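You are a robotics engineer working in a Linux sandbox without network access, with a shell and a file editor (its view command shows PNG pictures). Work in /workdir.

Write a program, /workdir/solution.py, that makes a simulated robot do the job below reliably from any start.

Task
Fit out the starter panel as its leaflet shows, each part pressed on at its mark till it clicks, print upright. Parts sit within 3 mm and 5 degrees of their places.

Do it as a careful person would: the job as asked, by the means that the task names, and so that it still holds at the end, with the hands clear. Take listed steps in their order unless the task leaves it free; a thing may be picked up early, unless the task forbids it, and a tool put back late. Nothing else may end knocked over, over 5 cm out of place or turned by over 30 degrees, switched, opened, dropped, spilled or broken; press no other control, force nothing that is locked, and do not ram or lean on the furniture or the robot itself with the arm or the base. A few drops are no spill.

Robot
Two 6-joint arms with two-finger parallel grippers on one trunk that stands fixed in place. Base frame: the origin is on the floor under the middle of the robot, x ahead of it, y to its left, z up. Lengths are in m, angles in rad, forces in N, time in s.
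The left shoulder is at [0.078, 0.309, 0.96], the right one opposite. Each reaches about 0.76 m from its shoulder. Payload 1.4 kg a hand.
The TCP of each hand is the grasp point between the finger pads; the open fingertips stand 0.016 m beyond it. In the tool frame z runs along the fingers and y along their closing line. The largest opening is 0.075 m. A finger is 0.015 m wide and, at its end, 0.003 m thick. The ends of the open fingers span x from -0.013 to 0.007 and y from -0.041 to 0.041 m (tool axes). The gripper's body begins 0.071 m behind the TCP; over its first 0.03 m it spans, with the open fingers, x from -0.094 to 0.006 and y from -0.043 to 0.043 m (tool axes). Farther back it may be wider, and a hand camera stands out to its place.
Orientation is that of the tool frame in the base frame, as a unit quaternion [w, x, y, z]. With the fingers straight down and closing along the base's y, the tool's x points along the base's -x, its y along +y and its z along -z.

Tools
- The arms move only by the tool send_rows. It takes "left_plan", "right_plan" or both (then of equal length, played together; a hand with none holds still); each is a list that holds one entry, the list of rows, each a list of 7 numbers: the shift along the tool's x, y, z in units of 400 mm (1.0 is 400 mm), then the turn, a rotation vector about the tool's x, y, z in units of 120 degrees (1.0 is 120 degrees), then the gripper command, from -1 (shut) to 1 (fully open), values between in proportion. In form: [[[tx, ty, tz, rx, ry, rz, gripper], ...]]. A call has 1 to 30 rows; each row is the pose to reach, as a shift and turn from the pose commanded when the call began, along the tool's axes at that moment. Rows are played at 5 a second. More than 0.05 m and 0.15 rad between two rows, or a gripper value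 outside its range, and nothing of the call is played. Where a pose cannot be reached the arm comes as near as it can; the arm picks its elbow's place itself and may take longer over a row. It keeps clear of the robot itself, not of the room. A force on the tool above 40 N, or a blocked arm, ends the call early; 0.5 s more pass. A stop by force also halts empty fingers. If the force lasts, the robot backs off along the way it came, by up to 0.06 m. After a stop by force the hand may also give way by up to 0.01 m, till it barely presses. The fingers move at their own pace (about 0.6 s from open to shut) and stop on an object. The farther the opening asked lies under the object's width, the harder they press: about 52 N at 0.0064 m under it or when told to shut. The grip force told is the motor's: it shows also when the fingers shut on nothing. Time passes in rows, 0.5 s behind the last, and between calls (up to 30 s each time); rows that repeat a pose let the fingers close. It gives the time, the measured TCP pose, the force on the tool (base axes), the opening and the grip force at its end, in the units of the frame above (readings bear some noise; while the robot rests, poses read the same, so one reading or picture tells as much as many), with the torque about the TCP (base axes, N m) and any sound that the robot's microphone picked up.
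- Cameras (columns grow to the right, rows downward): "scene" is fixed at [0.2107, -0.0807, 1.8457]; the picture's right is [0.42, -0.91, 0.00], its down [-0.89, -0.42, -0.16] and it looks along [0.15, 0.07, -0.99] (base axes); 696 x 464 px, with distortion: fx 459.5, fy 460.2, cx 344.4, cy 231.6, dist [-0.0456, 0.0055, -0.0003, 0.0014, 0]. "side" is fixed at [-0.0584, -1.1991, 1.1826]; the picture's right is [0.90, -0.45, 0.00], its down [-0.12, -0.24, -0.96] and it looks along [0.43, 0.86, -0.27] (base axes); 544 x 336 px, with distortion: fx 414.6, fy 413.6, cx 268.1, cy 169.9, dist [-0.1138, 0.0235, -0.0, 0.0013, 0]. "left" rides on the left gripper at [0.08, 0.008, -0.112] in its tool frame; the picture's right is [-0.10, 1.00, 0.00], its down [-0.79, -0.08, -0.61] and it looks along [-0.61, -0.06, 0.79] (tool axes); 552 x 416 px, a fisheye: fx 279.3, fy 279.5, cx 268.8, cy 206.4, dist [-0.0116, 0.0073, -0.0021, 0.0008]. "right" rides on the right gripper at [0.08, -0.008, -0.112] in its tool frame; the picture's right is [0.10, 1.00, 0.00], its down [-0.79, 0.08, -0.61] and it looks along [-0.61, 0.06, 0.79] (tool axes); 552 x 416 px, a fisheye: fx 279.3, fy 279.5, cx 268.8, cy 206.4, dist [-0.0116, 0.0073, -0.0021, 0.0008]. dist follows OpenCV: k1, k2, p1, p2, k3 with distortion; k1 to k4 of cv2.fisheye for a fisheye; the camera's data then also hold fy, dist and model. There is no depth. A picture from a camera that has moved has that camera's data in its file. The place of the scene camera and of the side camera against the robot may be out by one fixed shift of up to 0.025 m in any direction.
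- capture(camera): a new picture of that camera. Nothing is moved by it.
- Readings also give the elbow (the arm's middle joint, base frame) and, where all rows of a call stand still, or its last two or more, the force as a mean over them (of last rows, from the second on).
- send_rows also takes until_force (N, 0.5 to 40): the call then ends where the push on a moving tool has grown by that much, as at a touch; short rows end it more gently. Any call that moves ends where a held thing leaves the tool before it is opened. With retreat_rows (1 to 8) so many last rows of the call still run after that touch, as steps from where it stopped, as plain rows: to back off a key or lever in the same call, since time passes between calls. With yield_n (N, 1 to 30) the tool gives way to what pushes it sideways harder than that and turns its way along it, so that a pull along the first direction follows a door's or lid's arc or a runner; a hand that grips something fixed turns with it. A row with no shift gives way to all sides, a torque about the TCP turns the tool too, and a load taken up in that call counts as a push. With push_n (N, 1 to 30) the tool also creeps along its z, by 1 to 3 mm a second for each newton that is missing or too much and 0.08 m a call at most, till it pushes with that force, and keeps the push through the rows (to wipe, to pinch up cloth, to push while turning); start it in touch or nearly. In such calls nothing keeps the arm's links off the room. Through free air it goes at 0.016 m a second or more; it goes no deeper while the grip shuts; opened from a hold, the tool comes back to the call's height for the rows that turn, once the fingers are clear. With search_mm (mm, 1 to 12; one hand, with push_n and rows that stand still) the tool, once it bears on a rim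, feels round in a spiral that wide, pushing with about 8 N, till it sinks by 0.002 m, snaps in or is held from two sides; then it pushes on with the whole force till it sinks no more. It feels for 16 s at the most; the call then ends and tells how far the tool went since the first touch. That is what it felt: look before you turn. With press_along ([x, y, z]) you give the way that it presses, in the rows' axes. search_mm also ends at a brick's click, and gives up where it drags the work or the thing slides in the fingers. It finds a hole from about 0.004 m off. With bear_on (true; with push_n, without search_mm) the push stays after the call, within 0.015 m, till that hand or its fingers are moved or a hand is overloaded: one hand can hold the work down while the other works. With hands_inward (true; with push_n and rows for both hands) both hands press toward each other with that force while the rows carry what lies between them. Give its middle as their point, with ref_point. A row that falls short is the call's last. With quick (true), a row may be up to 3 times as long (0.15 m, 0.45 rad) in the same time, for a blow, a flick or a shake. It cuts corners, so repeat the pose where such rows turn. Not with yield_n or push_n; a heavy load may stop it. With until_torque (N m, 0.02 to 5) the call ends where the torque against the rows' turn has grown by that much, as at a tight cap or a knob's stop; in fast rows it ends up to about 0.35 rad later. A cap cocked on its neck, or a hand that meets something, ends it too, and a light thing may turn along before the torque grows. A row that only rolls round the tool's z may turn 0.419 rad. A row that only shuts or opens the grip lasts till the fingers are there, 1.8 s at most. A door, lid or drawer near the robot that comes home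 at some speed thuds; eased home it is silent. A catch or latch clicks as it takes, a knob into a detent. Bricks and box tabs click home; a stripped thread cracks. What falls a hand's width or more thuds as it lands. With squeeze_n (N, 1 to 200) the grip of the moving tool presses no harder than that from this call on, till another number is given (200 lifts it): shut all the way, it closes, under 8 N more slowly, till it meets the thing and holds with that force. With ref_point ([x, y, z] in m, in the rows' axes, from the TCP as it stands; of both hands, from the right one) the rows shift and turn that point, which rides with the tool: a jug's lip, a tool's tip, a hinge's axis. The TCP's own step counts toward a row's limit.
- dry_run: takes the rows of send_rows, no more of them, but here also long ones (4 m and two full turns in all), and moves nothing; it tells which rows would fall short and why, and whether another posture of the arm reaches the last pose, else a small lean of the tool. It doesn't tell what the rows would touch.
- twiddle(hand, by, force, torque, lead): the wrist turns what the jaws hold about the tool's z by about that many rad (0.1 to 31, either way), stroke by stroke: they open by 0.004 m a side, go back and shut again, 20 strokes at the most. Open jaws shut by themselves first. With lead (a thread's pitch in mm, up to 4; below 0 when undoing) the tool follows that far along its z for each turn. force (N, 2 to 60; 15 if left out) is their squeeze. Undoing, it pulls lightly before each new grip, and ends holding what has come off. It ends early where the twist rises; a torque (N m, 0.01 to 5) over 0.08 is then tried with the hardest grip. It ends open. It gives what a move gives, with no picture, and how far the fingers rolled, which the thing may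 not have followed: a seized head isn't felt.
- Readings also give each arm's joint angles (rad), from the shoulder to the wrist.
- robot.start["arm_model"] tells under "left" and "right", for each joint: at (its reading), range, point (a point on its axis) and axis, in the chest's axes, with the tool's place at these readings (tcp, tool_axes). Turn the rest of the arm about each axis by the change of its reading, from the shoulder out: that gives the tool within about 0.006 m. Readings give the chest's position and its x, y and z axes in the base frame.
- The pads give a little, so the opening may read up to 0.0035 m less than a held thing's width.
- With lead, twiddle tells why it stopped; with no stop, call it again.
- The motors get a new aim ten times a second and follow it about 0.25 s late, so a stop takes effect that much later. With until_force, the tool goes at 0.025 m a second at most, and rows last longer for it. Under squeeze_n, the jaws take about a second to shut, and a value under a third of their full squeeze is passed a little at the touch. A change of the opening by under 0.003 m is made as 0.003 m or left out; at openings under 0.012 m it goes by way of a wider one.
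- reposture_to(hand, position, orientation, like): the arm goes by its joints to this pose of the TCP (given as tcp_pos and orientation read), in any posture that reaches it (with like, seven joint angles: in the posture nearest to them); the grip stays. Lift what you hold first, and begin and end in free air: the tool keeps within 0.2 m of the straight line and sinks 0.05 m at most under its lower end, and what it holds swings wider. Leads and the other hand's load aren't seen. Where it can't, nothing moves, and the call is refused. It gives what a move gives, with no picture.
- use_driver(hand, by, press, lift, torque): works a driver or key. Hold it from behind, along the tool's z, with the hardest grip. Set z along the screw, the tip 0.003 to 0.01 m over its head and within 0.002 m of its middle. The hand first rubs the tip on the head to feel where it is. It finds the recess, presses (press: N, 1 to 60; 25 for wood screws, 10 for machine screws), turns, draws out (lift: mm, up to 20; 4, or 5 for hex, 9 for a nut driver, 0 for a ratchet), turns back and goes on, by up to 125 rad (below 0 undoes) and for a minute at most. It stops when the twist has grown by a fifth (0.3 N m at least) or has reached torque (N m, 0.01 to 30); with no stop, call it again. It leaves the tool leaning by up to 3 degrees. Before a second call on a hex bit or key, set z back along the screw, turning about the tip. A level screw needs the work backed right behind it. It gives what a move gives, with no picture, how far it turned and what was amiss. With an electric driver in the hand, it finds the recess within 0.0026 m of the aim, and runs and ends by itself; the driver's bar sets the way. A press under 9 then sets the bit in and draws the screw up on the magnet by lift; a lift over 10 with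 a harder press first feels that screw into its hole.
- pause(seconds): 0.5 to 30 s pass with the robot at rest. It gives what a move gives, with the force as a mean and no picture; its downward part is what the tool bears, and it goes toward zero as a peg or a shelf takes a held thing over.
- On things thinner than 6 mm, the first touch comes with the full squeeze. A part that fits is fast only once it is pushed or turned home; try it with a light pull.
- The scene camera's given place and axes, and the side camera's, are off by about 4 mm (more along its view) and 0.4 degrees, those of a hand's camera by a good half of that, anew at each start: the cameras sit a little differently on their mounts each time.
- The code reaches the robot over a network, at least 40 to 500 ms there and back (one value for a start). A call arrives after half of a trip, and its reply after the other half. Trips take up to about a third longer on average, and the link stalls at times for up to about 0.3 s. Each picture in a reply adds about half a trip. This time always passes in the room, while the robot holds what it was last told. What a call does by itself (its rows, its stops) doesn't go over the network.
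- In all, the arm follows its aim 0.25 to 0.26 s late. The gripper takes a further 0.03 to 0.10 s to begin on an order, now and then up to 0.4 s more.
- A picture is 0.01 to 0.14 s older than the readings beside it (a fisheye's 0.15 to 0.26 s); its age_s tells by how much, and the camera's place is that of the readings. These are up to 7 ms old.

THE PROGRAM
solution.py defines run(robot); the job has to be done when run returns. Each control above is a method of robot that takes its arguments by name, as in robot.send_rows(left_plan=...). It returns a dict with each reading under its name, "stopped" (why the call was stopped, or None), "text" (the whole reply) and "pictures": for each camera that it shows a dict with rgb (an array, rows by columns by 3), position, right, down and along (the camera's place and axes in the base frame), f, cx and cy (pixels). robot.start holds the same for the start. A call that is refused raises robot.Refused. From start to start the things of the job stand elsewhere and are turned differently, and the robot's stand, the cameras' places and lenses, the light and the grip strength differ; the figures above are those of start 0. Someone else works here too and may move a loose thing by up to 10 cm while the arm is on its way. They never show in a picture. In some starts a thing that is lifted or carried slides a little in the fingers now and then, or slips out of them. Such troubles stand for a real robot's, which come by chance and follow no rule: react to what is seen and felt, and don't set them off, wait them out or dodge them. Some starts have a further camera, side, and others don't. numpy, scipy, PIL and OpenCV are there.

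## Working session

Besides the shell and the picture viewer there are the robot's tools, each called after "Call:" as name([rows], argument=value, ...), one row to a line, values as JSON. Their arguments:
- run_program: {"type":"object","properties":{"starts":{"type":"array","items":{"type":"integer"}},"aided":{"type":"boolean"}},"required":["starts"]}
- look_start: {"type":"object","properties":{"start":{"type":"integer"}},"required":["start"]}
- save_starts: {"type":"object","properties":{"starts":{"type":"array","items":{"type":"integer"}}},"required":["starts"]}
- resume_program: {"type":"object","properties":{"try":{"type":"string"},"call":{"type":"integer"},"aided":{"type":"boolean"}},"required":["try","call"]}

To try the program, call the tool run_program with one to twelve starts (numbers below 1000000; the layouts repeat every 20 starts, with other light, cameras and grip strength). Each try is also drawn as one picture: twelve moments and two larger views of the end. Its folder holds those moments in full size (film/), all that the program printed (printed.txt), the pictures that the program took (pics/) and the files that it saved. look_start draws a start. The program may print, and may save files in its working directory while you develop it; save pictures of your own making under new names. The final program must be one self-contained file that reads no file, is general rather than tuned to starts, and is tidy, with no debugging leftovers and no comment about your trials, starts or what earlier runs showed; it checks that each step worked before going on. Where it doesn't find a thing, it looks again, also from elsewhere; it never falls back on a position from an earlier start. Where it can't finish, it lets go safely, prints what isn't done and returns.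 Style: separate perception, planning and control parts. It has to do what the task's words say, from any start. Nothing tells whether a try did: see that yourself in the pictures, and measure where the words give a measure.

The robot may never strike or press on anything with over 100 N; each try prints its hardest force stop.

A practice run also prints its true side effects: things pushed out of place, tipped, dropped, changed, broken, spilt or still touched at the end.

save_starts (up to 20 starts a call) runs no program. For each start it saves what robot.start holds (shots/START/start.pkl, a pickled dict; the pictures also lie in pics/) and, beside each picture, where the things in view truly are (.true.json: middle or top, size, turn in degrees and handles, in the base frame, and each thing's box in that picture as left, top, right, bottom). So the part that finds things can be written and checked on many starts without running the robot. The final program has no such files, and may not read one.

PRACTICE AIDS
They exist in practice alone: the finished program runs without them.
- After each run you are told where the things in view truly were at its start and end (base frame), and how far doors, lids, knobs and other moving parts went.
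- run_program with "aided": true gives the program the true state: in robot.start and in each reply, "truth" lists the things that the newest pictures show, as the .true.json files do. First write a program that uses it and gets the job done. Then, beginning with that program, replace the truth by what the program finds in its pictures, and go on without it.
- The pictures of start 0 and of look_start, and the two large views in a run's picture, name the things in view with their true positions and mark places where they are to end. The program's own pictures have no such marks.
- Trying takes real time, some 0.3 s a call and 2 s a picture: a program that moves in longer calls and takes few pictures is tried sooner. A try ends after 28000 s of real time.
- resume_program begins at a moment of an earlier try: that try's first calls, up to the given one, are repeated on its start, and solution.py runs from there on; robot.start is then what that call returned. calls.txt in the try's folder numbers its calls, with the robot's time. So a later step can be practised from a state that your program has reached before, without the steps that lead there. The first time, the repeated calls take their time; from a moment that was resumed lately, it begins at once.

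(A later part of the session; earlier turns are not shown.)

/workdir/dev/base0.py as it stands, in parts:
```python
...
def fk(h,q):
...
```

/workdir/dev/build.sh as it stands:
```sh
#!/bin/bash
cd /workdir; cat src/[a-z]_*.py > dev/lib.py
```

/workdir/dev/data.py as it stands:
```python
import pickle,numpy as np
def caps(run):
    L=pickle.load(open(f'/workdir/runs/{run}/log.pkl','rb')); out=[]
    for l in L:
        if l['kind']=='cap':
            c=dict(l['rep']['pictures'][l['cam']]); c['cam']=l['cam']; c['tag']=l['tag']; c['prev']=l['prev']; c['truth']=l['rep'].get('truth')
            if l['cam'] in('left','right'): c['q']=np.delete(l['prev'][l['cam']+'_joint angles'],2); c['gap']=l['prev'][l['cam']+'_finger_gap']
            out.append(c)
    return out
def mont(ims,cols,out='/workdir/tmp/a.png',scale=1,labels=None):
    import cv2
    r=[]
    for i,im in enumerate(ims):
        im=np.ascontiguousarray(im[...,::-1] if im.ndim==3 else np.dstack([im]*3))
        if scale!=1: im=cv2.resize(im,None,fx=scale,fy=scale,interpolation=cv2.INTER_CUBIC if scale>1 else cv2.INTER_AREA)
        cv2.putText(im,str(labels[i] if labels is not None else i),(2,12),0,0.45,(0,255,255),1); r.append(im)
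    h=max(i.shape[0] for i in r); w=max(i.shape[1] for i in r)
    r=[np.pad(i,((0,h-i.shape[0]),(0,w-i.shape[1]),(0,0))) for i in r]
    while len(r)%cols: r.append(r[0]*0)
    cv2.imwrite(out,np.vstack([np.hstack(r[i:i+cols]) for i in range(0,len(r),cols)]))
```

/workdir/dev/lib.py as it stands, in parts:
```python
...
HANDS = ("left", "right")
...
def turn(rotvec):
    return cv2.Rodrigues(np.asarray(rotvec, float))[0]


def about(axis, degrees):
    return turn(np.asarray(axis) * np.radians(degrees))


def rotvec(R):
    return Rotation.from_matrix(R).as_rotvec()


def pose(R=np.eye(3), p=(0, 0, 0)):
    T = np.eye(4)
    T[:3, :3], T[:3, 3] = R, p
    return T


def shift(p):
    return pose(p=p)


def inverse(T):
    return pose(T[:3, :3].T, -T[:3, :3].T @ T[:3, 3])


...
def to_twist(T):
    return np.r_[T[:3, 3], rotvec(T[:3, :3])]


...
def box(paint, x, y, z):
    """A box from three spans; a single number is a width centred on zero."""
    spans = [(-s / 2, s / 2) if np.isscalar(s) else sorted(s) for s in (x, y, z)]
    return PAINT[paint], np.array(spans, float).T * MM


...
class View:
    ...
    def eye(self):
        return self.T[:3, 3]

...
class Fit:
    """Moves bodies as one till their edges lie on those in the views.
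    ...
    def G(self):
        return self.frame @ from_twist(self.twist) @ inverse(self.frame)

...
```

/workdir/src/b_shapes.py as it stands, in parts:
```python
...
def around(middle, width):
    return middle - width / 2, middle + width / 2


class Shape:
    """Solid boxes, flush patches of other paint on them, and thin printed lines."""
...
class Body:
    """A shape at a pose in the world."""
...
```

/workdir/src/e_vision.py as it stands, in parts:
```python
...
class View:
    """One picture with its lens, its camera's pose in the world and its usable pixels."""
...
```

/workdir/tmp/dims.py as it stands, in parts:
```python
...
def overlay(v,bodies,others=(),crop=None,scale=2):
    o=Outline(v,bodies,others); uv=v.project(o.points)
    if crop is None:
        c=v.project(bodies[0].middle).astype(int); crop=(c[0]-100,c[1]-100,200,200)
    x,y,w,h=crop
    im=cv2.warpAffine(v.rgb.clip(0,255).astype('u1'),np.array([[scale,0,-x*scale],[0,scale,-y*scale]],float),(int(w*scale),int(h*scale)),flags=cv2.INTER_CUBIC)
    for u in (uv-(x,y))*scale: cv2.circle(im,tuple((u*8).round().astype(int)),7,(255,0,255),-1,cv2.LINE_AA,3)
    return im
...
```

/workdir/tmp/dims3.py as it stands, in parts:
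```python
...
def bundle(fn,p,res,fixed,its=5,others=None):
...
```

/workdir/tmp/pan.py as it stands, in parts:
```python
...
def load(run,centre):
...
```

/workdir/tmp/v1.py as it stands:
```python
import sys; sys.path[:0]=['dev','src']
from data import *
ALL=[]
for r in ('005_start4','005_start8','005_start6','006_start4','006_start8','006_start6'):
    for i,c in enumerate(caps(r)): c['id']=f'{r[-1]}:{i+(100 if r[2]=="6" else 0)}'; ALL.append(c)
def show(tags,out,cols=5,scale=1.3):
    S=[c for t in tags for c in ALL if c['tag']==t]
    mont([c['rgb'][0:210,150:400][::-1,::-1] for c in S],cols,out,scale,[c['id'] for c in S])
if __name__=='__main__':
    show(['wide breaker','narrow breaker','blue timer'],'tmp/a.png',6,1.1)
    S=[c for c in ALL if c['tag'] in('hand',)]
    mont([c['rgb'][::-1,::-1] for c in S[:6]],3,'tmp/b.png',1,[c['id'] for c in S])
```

View /workdir/tmp/a.png

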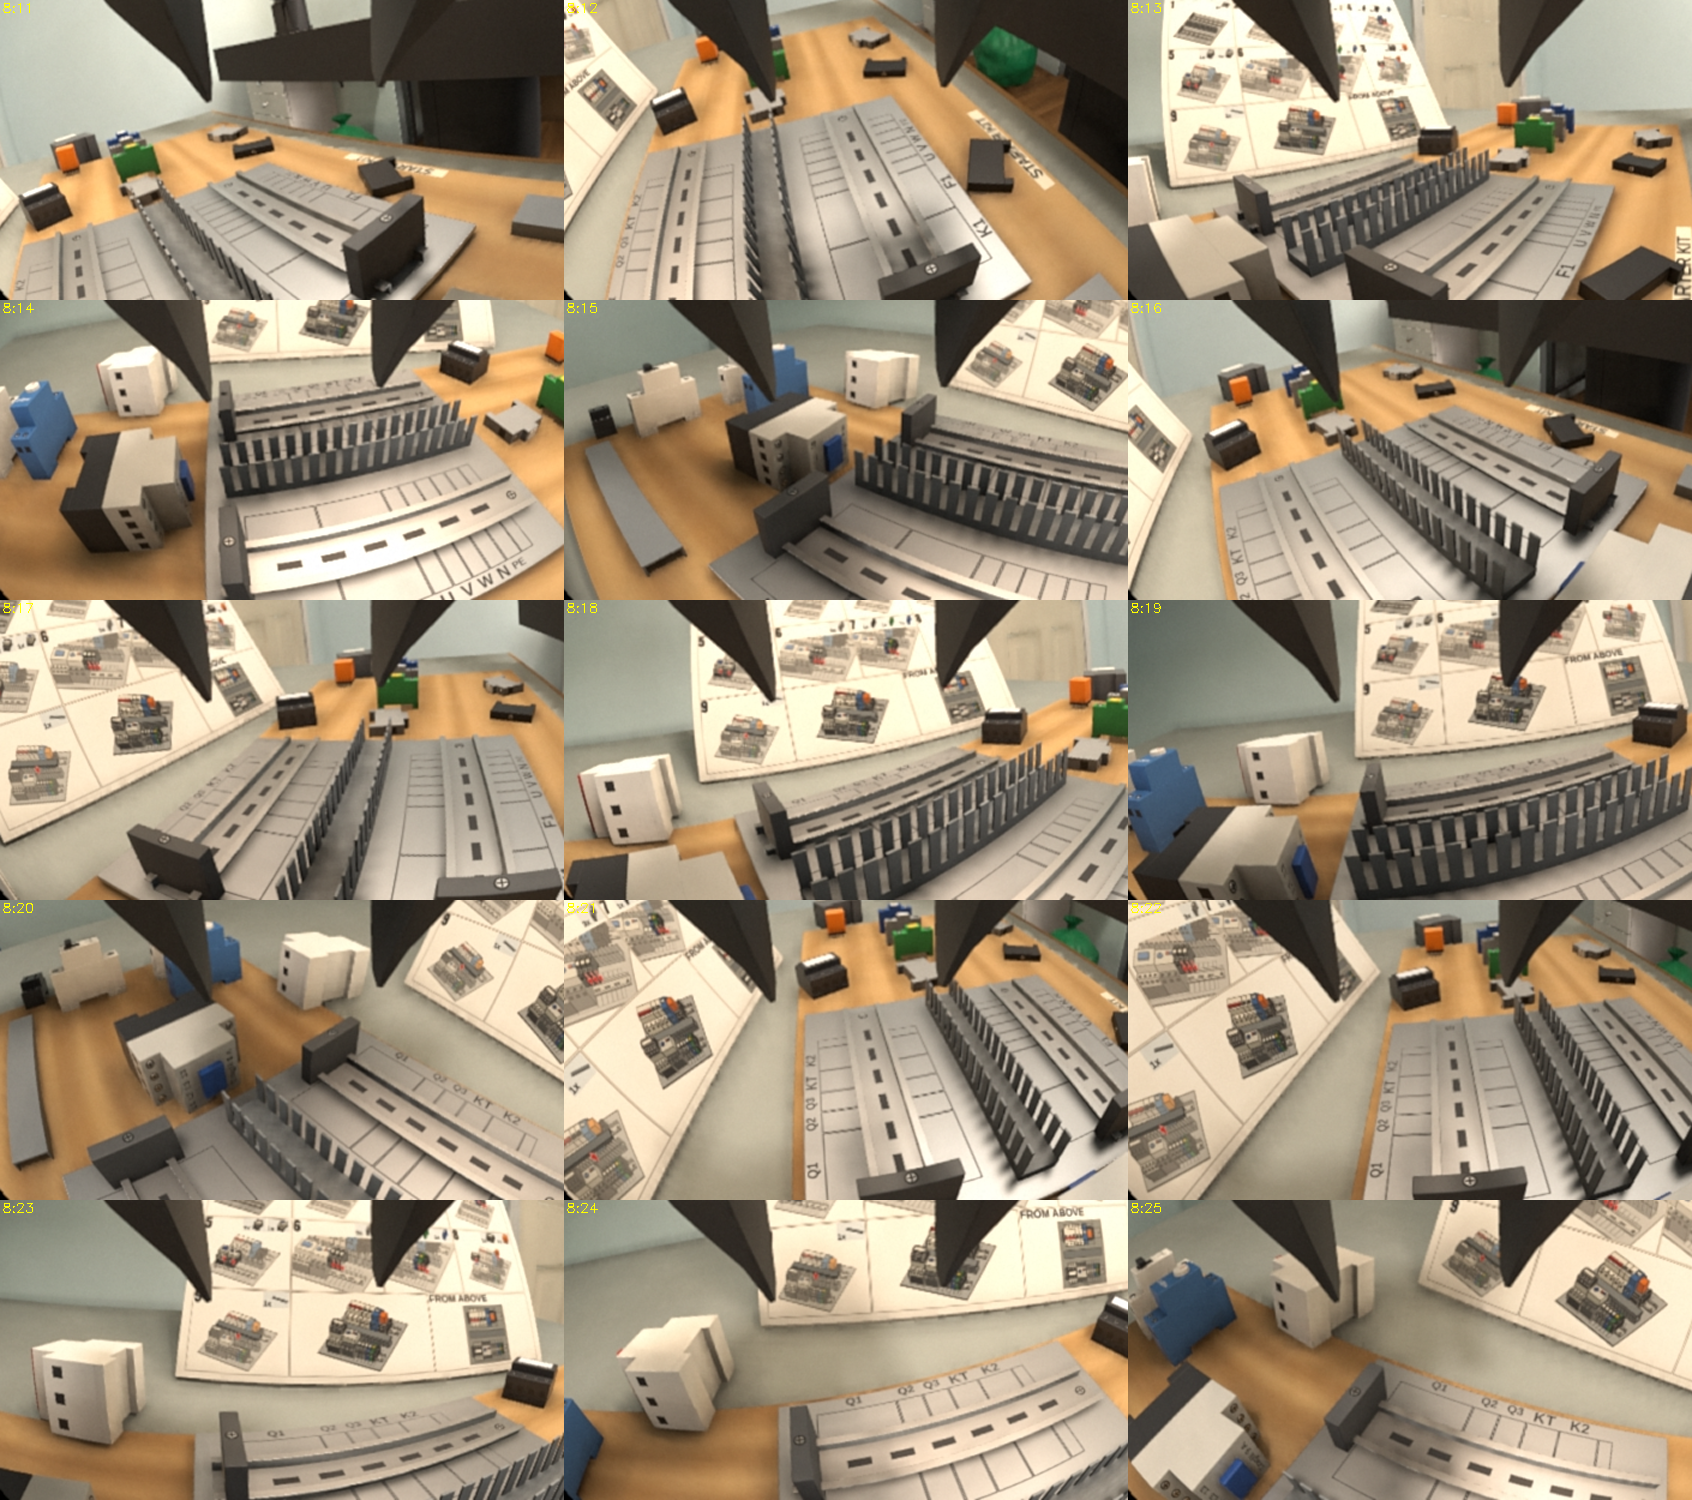

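View /workdir/tmp/b.png

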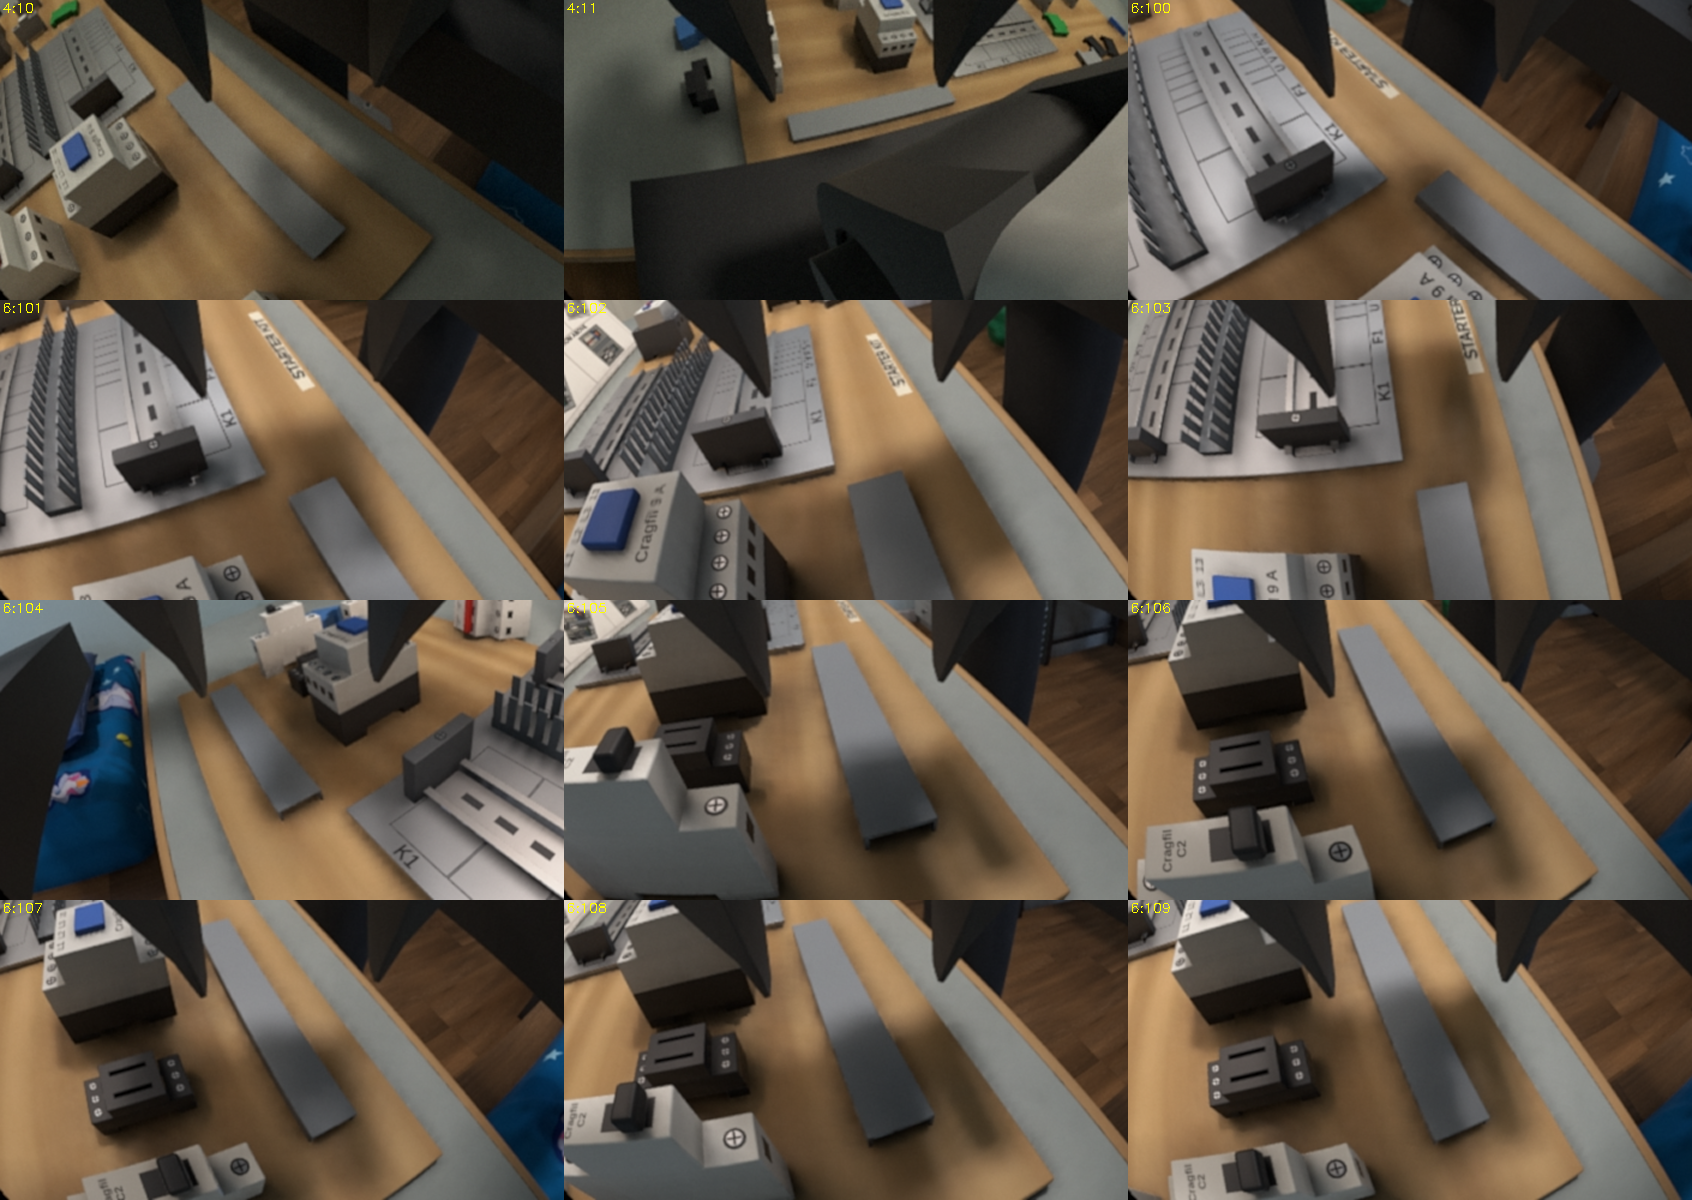

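```bash
cd /workdir && export OPENBLAS_NUM_THREADS=1 && bash dev/build.sh && cat > tmp/pan3.py <<'E'
import sys; sys.path[:0]=['dev','tmp']
from dims3 import *
K=.966
U=np.array([-87.02,-32.25,-13.48,5.51,28.98,57.6,67.95])*K; L=np.array([-86.97,-40.23,6.91,20.16,32.98,46.03,59.26,72.07,82.47])*K
def panel(p):
    S=[box('steel',2*p['hx'],2*p['hy'],(-p['pt'],0)),box('wood',(p['bx0'],p['bx1']),(p['by0'],p['by1']),(-p['pt']-9,-p['pt']))];P=[];LN=[]
    for s,marks in((1,U),(-1,L)):
        y=s*p['ry']; x=(p['rx0'],p['rx1'])
        S+=[box('steel',x,around(y,2*p['rw']),(0,p['rb'])),box('black',(p['s0'],p['s1']),around(y,p['sl']),(p['sz'],p['sh']))]
        for e in(-1,1):
            S+=[box('steel',x,(y+e*p['ri'],y+e*p['rw']),(0,p['rh']-1)),box('steel',x,(y+e*p['ri'],y+e*p['ro']),(p['rh']-1,p['rh']))]
            LN+=[((marks[0],y+e*p['mh'],0),(marks[-1],y+e*p['mh'],0))]+[((m,y+e*19,0),(m,y+e*40,0)) for m in marks]
        P+=[box('ink',around(p['sx']+i*p['sp'],p['sL']),around(y,p['sW']),(p['rb']-.5,p['rb'])) for i in range(6)]
    x=(p['d0'],p['d1'])
    S+=[box('slate',x,2*p['dw'],(0,1.5))]
    for e in(-1,1):
        y=(e*p['di'],e*p['dw'])
        S+=[box('slate',x,y,(0,p['dh0']))]+[box('slate',around(p['tx']+(i-7.5)*p['tp'],p['tw']),y,(p['dh0'],p['dh1'])) for i in range(16)]
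    return S,P,LN
P0=dict(hx=110,hy=126,pt=4,bx0=-375,bx1=375,by0=-200,by1=135,ry=72,rx0=-100,rx1=100,rw=13.5,ri=12.5,ro=17.5,rb=1,rh=7.5,s0=-94,s1=-84.5,sl=48,sz=1,sh=33,mh=41.7,sx=-62.2,sp=25,sL=13.4,sW=4.5,d0=-96,d1=96,dw=12.5,di=11,dh0=11,dh1=30,tx=0,tp=12.3,tw=7)
if __name__=='__main__':
    _,A=pickle.load(open('tmp/pan.pkl','rb'))
    sh=Shape(*panel(P0)); print(len(sh.edge_points)); ims=[]; res=[]
    for r,C in A.items():
        for c in [c for c in C if c['good']>.8 and c['tag']!='ramp'][::3]:
            T=c['T'].copy(); T[2,3]-=.002; T[:3,3]*=K
            v=View(c,T); v.usable&=c['ok']; res.append([r,v,np.eye(4),1,[]])
    from v1 import ALL
    cen={'4':(.4,-.01),'8':None,'6':None}
    for c in ALL:
        if c['tag']!='panel': continue
        nb=[t for t in pickle.load(open(f'shots/{c["id"][0]}/start.pkl','rb')).get('truth',[])]
        import json; T=json.load(open(f'shots/{c["id"][0]}/pics/000_scene.true.json'))['things']; nb=[t for t in T if t['name']=='narrow breaker']
        W=pose(about(Z,-90),[np.mean([t['centre'][0] for t in nb])+.002,nb[0]['centre'][1]-.335,.733])
        v=View(c,inverse(W)@pose(turn(rotvec(np.c_[c['right'],c['down'],c['along']])),c['position'])); v.usable[250:]=0; v.usable[165:,150:400]&=c['rgb'][165:,150:400].max(2)>80
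        best=None
        for d in([0,0,0],[.012,0,0],[-.012,0,0],[0,.012,0],[0,-.012,0]):
            b=Body(sh,shift(d))
            for sg in([.006]*3+[.04]*3,[.003]*3+[.015]*3):
                f=Fit([v],[b],[],v.T,sg); b.T=f.G@b.T
            if best is None or f.support>best[0].support: best=(f,b)
        f,b=best; print(c['id'],round(f.match,2),(to_twist(b.T)*1000).round(0)); v.T=inverse(b.T)@v.T
        res.append([c['id'],v,np.eye(4),f.match,[]])
    pickle.dump(res,open('tmp/pan3.pkl','wb'))
    mont([overlay(r[1],[Body(sh,r[2])],crop=(60,0,420,240),scale=2)[::-1,::-1] for r in res[-30::4]],2)
E
time python tmp/pan3.py
```

```text
5662
8:11 0.54 [-13. -12.  -1. -47.   8.  19.]
8:12 0.61 [-12. -14.  -2. -46.   6.  17.]
8:13 0.51 [ -8.  -9.  -4. -48. -12.  13.]
8:14 0.55 [ -8.  -8.  -1. -32.  -9.  21.]
8:15 0.56 [-10.  -5.   1. -21. -10.  20.]
8:16 0.57 [-13. -13.   2. -45.   9.  20.]
8:17 0.59 [ -6. -12.   0. -47.  -8.  10.]
8:18 0.54 [ -4.  -8.  -0. -39. -11.  17.]
8:19 0.49 [  5.   5.  -8. -12. -13.  23.]
8:20 0.54 [-10.  -4.   2. -30. -15.  29.]
8:21 0.63 [ -9. -13.   4. -42.  -1.  20.]
8:22 0.61 [ -8. -13.   4. -45.  -4.  18.]
8:23 0.5 [ -4.  -8.   3. -36. -22.   8.]
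8:24 0.59 [ -5.  -8.   4. -43. -15.  19.]
8:25 0.59 [ -7.  -5.   5. -36.  -7.  30.]
8:51 0.44 [  3.  -8.   8.  10.  27. -12.]
8:52 0.58 [-21.  -7.  13.   6.  38. -11.]
8:53 0.5 [-20.  -7.  15.   6.  52. -15.]
8:54 0.52 [-22.  -8.  13.   9.  59. -12.]
8:55 0.53 [-21.  -8.   9.  16.  54.  -9.]
8:56 0.54 [-17.  -5.   6.  15.  19. -15.]
8:57 0.6 [-21.  -5.   9.  13.  29. -10.]
8:58 0.55 [-20.  -5.  12.  10.  39. -12.]
8:59 0.41 [ -7.   4.   2. -10.  66.  -5.]
8:60 0.41 [-11.  -2.   3.  43.  62.   2.]
8:61 0.53 [-19.  -5.   5.   8.  22. -18.]
8:62 0.42 [ -4.  -5.   6.  16.  15. -11.]
8:63 0.5 [-17.  -4.  10.  17.  23. -13.]
8:64 0.56 [-21.  -4.   9.  14.  40. -12.]
8:65 0.5 [-21.  -6.   8.  26.  54.  -7.]
real	0m48.894s
user	0m46.119s
sys	0m4.241s
```

View /workdir/tmp/a.png

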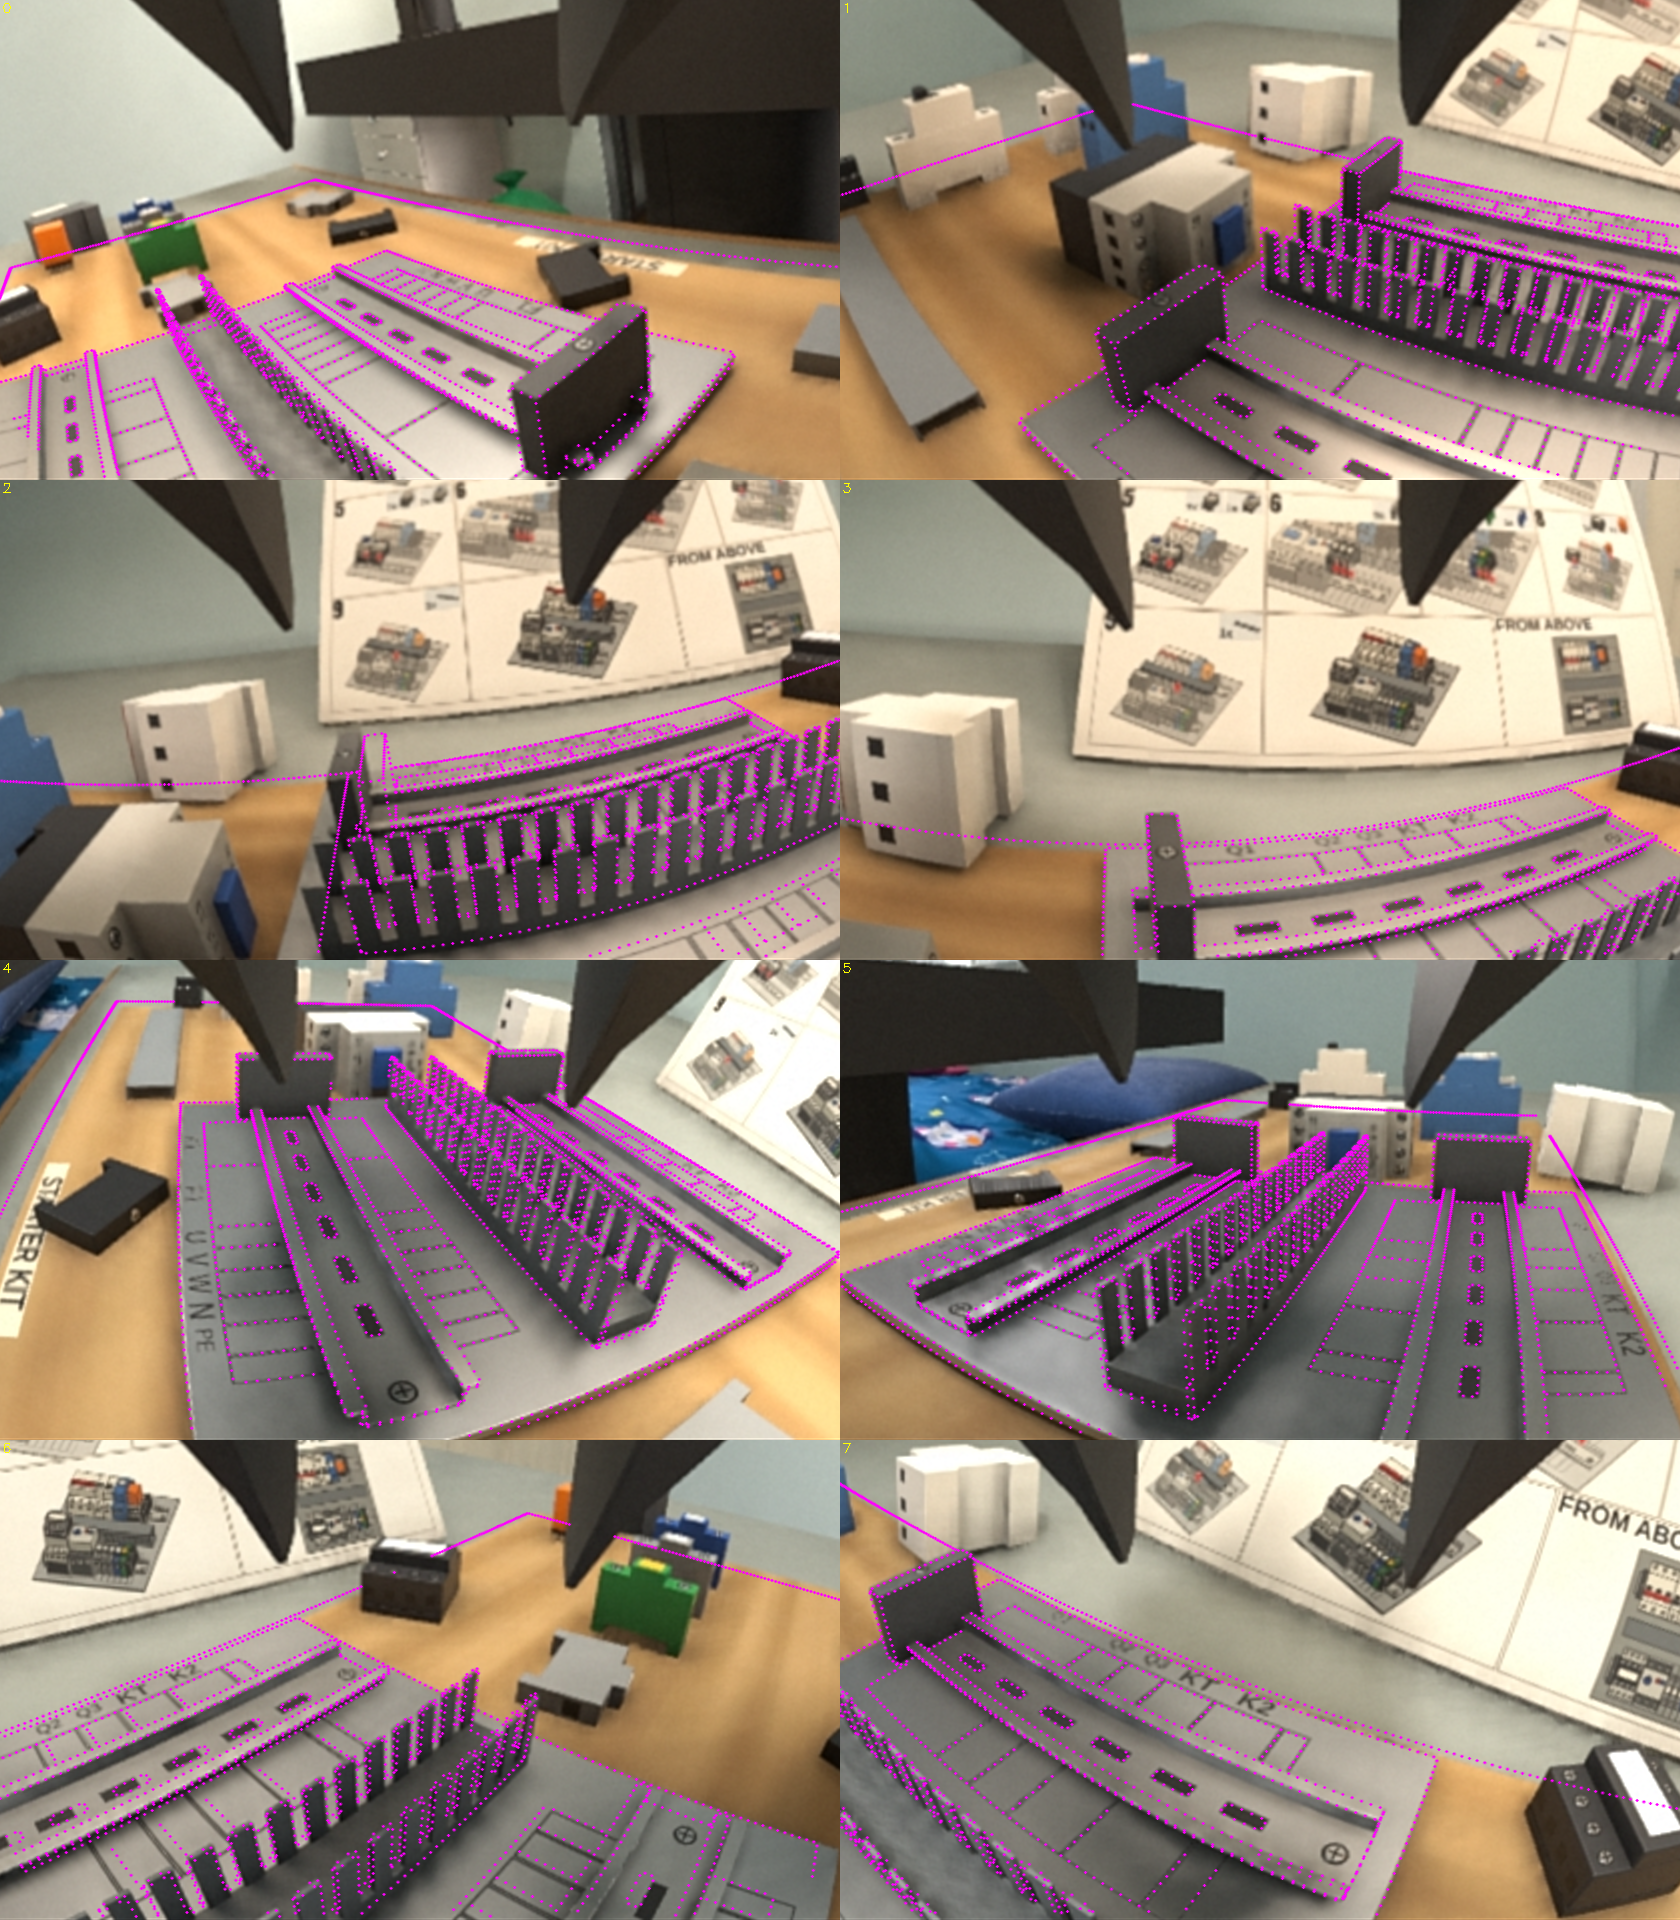

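```bash
cd /workdir && export OPENBLAS_NUM_THREADS=1 && cat > tmp/pan4.py <<'E'
import sys; sys.path[:0]=['dev','tmp']
from pan3 import *
res=[r for r in pickle.load(open('tmp/pan3.pkl','rb')) if r[0] not in('8:19','8:51','8:59','8:60','8:62')]
res=res[:-25][::2]+res[-25:]
p=dict(P0,by1=130,by0=-196,bx0=-365,bx1=365)
p,res,m=bundle(panel,p,res,['ry','sz','ri','di'],its=5); print(len(res),m,p)
pickle.dump((p,res),open('tmp/pan4.pkl','wb'))
sh=Shape(*panel(p))
mont([overlay(r[1],[Body(sh,r[2])],crop=(40,0,470,280),scale=1.8)[::-1,::-1] for r in res[::9][:8]],2)
E
time python tmp/pan4.py
```

```text
50 0.6679438037689323 {'hx': 109.32, 'hy': 125.51, 'pt': 3.58, 'bx0': -363.18, 'bx1': 363.2, 'by0': -192.51, 'by1': 127.78, 'ry': 72, 'rx0': -100.35, 'rx1': 99.46, 'rw': 13.15, 'ri': 12.5, 'ro': 17.27, 'rb': 0.92, 'rh': 7.24, 's0': -94.38, 's1': -84.76, 'sl': 47.13, 'sz': 1, 'sh': 33.12, 'mh': 41.7, 'sx': -62.11, 'sp': 24.98, 'sL': 13.74, 'sW': 4.98, 'd0': -95.0, 'd1': 94.75, 'dw': 12.27, 'di': 11, 'dh0': 9.01, 'dh1': 28.94, 'tx': -0.1, 'tp': 12.23, 'tw': 6.71}
real	1m22.671s
user	1m22.069s
sys	0m2.009s
```

View /workdir/tmp/a.png

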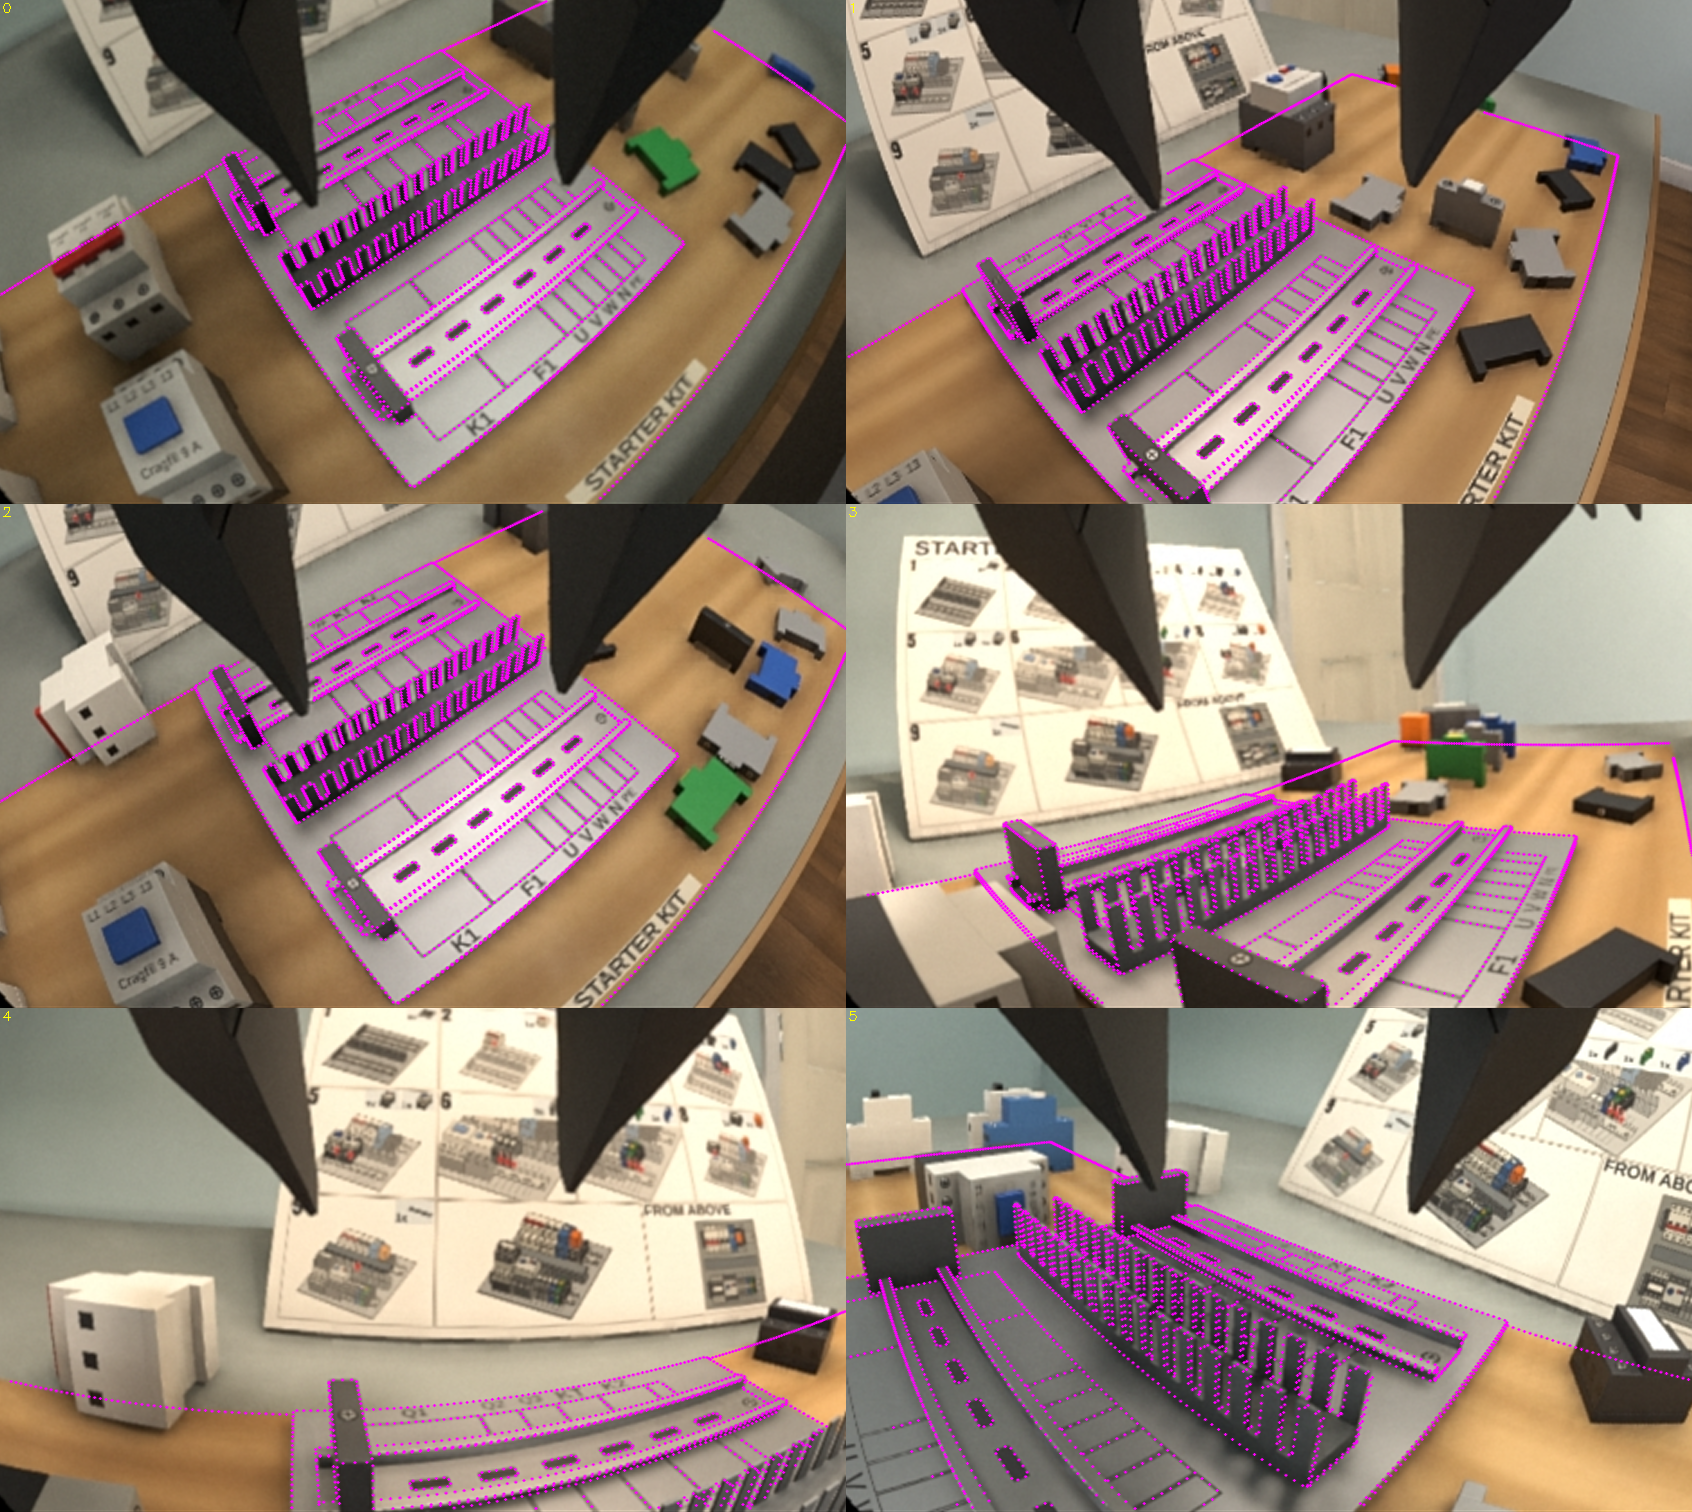

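```bash
cd /workdir && export OPENBLAS_NUM_THREADS=1 && cat > tmp/cov.py <<'E'
import sys; sys.path[:0]=['dev','tmp']
from dims3 import *
from v1 import ALL
import json
def cover(p): return [box('duct',p['l'],p['w'],(p['t'],p['h']))]+[box('duct',p['l'],(s*p['wi']/2,s*p['w']/2),(0,p['t'])) for s in(-1,1)],[]
p=dict(l=190,w=28,wi=25.6,h=7,t=5.5); sh=Shape(*cover(p)); res=[]
for c in ALL:
    if c['tag']!='cover': continue
    T=json.load(open(f'shots/{c["id"][0]}/pics/000_scene.true.json'))['things']; nb=[t for t in T if t['name']=='narrow breaker']
    W=pose(about(Z,-90),[np.mean([t['centre'][0] for t in nb])+.002,nb[0]['centre'][1]-.335,.729])
    v=View(c,inverse(W)@pose(turn(rotvec(np.c_[c['right'],c['down'],c['along']])),c['position'])); v.usable[165:]=0
    best=None; g=[Body(Shape([box('wood',2000,2000,(-40,-25))],spacing=1),np.eye(4))]
    for d in itertools.product((-.23,-.21,-.19),(-.165,-.15,-.135),(0,)):
        b=Body(sh,shift(d))
        for sg in([.006]*3+[.04]*3,[.003]*3+[.03]*3):
            f=Fit([v],[b],g,b.T,sg); b.T=f.G@b.T
        if best is None or f.support>best[0].support: best=(f,b)
    f,b=best; print(c['id'],round(f.match,2),(to_twist(b.T)*1000).round(0)); res.append([c['id'],v,b.T,f.match,g])
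print(bundle(cover,p,res,['l'])[::2])
E
python tmp/cov.py; cat > tmp/stiff.py <<'E'
import sys; sys.path[:0]=['dev','tmp']
from lib import *
import base0,pickle
np.set_printoptions(suppress=True,linewidth=220,precision=2)
def FK(h,q): p,R=base0.fk(h,q); return pose(R,p)
def jac(h,q):
    T=FK(h,q); return np.array([np.r_[(FK(h,q+e*1e-6)[:3,3]-T[:3,3]),rotvec(FK(h,q+e*1e-6)[:3,:3]@T[:3,:3].T)]/1e-6 for e in np.eye(6)]).T
for r in('004_start4','004_start13','004_start16','005_start8'):
    L=[l for l in pickle.load(open(f'runs/{r}/log.pkl','rb')) if l['kind']=='jmove']
    for h in HANDS:
        D=[];TA=[]
        for l in L:
            if l['h']!=h or 'reach' in l['rep']['text']: continue
            q=np.delete(l['rep'][h+'_joint angles'],2); d=l['qs'][-1]-q
            if abs(d).max()>.05: continue
            D.append(d); TA.append(jac(h,q).T@np.r_[l['rep'][h+'_wrist_force'],l['rep'][h+'_wrist_torque']])
        D=np.array(D);TA=np.array(TA)
        fit=np.array([np.polyfit(D[:,i],TA[:,i],1) for i in range(6)])
        print(r,h,len(D),'k',fit[:,0],'b',fit[:,1],'cor',np.array([np.corrcoef(D[:,i],TA[:,i])[0,1] for i in range(6)]))
    if r=='004_start13':
        R=[l for l in L if l['tag']=='ramp']; h=R[0]['h']
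        C=np.array([l['qs'][-1] for l in R]); Q=np.array([np.delete(l['rep'][l['h']+'_joint angles'],2) for l in R]); print(len(R),len(R[0]['qs']))
        for i in range(6): print('cmd',((C-C[0])[:60,i]*1000).round().astype(int)); print('  q',((Q-C[0])[:60,i]*1000).round().astype(int))
E
python tmp/stiff.py
```

```text
4:10 0.98 [-234. -146.    9.    6.   12.    3.]
4:11 0.95 [-241. -161.   21.  -14.    8.    6.]
6:100 0.97 [-233. -152.   19.   74.  -17.   58.]
6:101 0.61 [-191. -161.    6. -175.  -39.   54.]
6:102 0.98 [-236. -160.   12.   -5.  -39.   50.]
6:103 0.99 [-226. -164.   10.   -7.  -30.   53.]
6:104 0.9 [-221. -157.    6.  108.  -25.   57.]
6:105 0.87 [-245. -153.    8.  -64.   23.   49.]
6:106 0.89 [-241. -149.   13.   44.   18.   49.]
6:107 0.95 [-237. -153.    3. -231.   17.   51.]
6:108 0.85 [-243. -151.    9.  -60.   27.   52.]
6:109 0.96 [-238. -150.   12. -105.    8.   50.]
004_start4 left 62 k [ -38.28    3.21 -119.53   53.82    0.15   -7.34] b [-0.08  0.21  0.24  0.2   0.03  0.01] cor [-0.47  0.07 -0.76  0.48  0.01 -0.28]
004_start4 right 61 k [ -48.3     1.65 -117.39   54.72   10.45   -8.13] b [ 0.04  0.11 -0.42  0.04 -0.04 -0.01] cor [-0.54  0.04 -0.89  0.53  0.67 -0.4 ]
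004_start13 left 61 k [-47.66 -14.89 -97.27  24.46  -5.51  -7.79] b [ 0.08  0.33 -0.    0.22 -0.01 -0.  ] cor [-0.49 -0.27 -0.77  0.28 -0.35 -0.41]
004_start13 right 62 k [-14.2    5.15 -96.74  41.4   -7.33 -10.1 ] b [-0.07  0.12 -0.29  0.03  0.02  0.01] cor [-0.17  0.1  -0.74  0.32 -0.52 -0.5 ]Traceback (most recent call last):
  File "/workdir/tmp/cov.py", line 19, in <module>
    print(bundle(cover,p,res,['l'])[::2])
          ~~~~~~^^^^^^^^^^^^^^^^^^^
  File "/workdir/tmp/dims3.py", line 31, in bundle
    for k,d in zip(names,np.linalg.solve(H+2*np.eye(len(names)),g)): p[k]=round(float(p[k]+d),2)
                         ~~~~~~~~~~~~~~~^^^^^^^^^^^^^^^^^^^^^^^^^^
    r = gufunc(a, b, signature=signature)
ValueError: solve: Input operand 1 does not have enough dimensions (has 0, gufunc core with signature (m,m),(m,n)->(m,n) requires 2)
Traceback (most recent call last):
  File "/workdir/tmp/stiff.py", line 21, in <module>
    R=[l for l in L if l['tag']=='ramp']; h=R[0]['h']
                                            ~^^^
IndexError: list index out of range
```

```bash
cd /workdir && export OPENBLAS_NUM_THREADS=1 && sed -i 's/^print(bundle.*/res=[r for r in res if r[3]>.84]\nprint(len(res))\nmont([overlay(r[1],[Body(sh,r[2])],crop=(90,0,370,200),scale=2)[::-1,::-1] for r in res[3:]],2)\nprint(bundle(cover,p,res,["l","wi","t"],others=lambda b:[])[::2])/' tmp/cov.py && python tmp/cov.py | tail -3; cat > tmp/stiff.py <<'E'
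import sys; sys.path[:0]=['dev','tmp']
from lib import *
import base0,pickle
np.set_printoptions(suppress=True,linewidth=250,precision=2)
def FK(h,q): p,R=base0.fk(h,q); return pose(R,p)
def jac(h,q):
    T=FK(h,q); return np.array([np.r_[(FK(h,q+e*1e-6)[:3,3]-T[:3,3]),rotvec(FK(h,q+e*1e-6)[:3,:3]@T[:3,:3].T)]/1e-6 for e in np.eye(6)]).T
for r in('004_start4','004_start13','004_start16'):
    L=[l for l in pickle.load(open(f'runs/{r}/log.pkl','rb')) if l['kind']=='jmove']
    for h in HANDS:
      for mode in('pinv3','first3','full'):
        A=[];F=[]
        for l in L:
            if l['h']!=h or 'reach' in l['rep']['text']: continue
            q=np.delete(l['rep'][h+'_joint angles'],2); d=l['qs'][-1]-q
            if abs(d).max()>.05: continue
            J=jac(h,q)
            M={'pinv3':np.linalg.pinv(J[:3].T),'first3':np.c_[np.linalg.inv(J[:3,:3].T),np.zeros((3,3))],'full':np.linalg.inv(J.T)[:3]}[mode]
            A.append(-M*d); F.append(l['rep'][h+'_wrist_force'])
        A=np.vstack(A);F=np.ravel(F); k=np.linalg.lstsq(A,F)[0]
        print(r,h,mode,k,'rms',F.std().round(2),(A@k-F).std().round(2))
    R=[l for l in L if l['tag']=='ramp']
    if R:
        C=np.array([l['qs'][-1] for l in R]); Q=np.array([np.delete(l['rep'][l['h']+'_joint angles'],2) for l in R]); print(len(R),len(R[0]['qs']))
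        print('cmd',((C-C[0])[:50,1]*1000).round().astype(int))
        for i in range(6): print('  q',((Q-C[0])[:50,i]*1000).round().astype(int))
        print(np.array([l['rep'][l['h']+'_wrist_force'] for l in R])[:50].T.round().astype(int))
E
python tmp/stiff.py
```

```text
6:109 0.96 [-238. -150.   12. -105.    8.   50.]
11
({'l': 190, 'w': 25.65, 'wi': 25.6, 'h': 5.58, 't': 5.5}, np.float64(0.6045881812288976))
004_start4 left pinv3 [ 50.62  24.53 177.08 -31.89   5.88  31.42] rms 4.2 2.88
004_start4 left first3 [41.72 33.96 61.48  0.    0.    0.  ] rms 4.2 3.03
004_start4 left full [ 48.5   42.36  39.   -13.2  -34.13  -1.83] rms 4.2 2.3
004_start4 right pinv3 [ 30.11  20.67 167.21 -33.81 -53.3  -32.61] rms 3.85 2.0
004_start4 right first3 [48.85 25.71 60.29  0.    0.    0.  ] rms 3.85 2.44
004_start4 right full [49.34 39.46 36.02 -9.89 25.03  0.85] rms 3.85 1.44
004_start13 left pinv3 [ 41.43  44.39 140.71 -16.52 -13.9    9.81] rms 3.92 2.62
004_start13 left first3 [40.99 37.84 50.35  0.    0.    0.  ] rms 3.92 2.63
004_start13 left full [31.03 33.25 23.64 -6.18 35.05 -1.64] rms 3.92 2.25
004_start13 right pinv3 [ 12.21  33.38 137.73  -2.01 -40.66 200.43] rms 4.21 3.14
004_start13 right first3 [23.73 37.35 42.32  0.    0.    0.  ] rms 4.21 3.24
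004_start13 right full [ 18.89  52.32  29.18 -21.17  12.94   5.17] rms 4.21 2.21
004_start16 left pinv3 [108.87  24.94 170.37 -48.72  42.51 -20.88] rms 4.68 2.43
004_start16 left first3 [62.92 33.13 61.12  0.    0.    0.  ] rms 4.68 2.74
004_start16 left full [17.48 44.9  26.27 -6.6  41.85  3.09] rms 4.68 1.57
004_start16 right pinv3 [  26.59   45.67  205.7    -3.05  -25.27 -184.39] rms 4.28 2.67
004_start16 right first3 [36.32 37.45 68.04  0.    0.    0.  ] rms 4.28 2.75
004_start16 right full [27.99 44.06 37.37 -5.61 36.42 -5.05] rms 4.28 1.54
```

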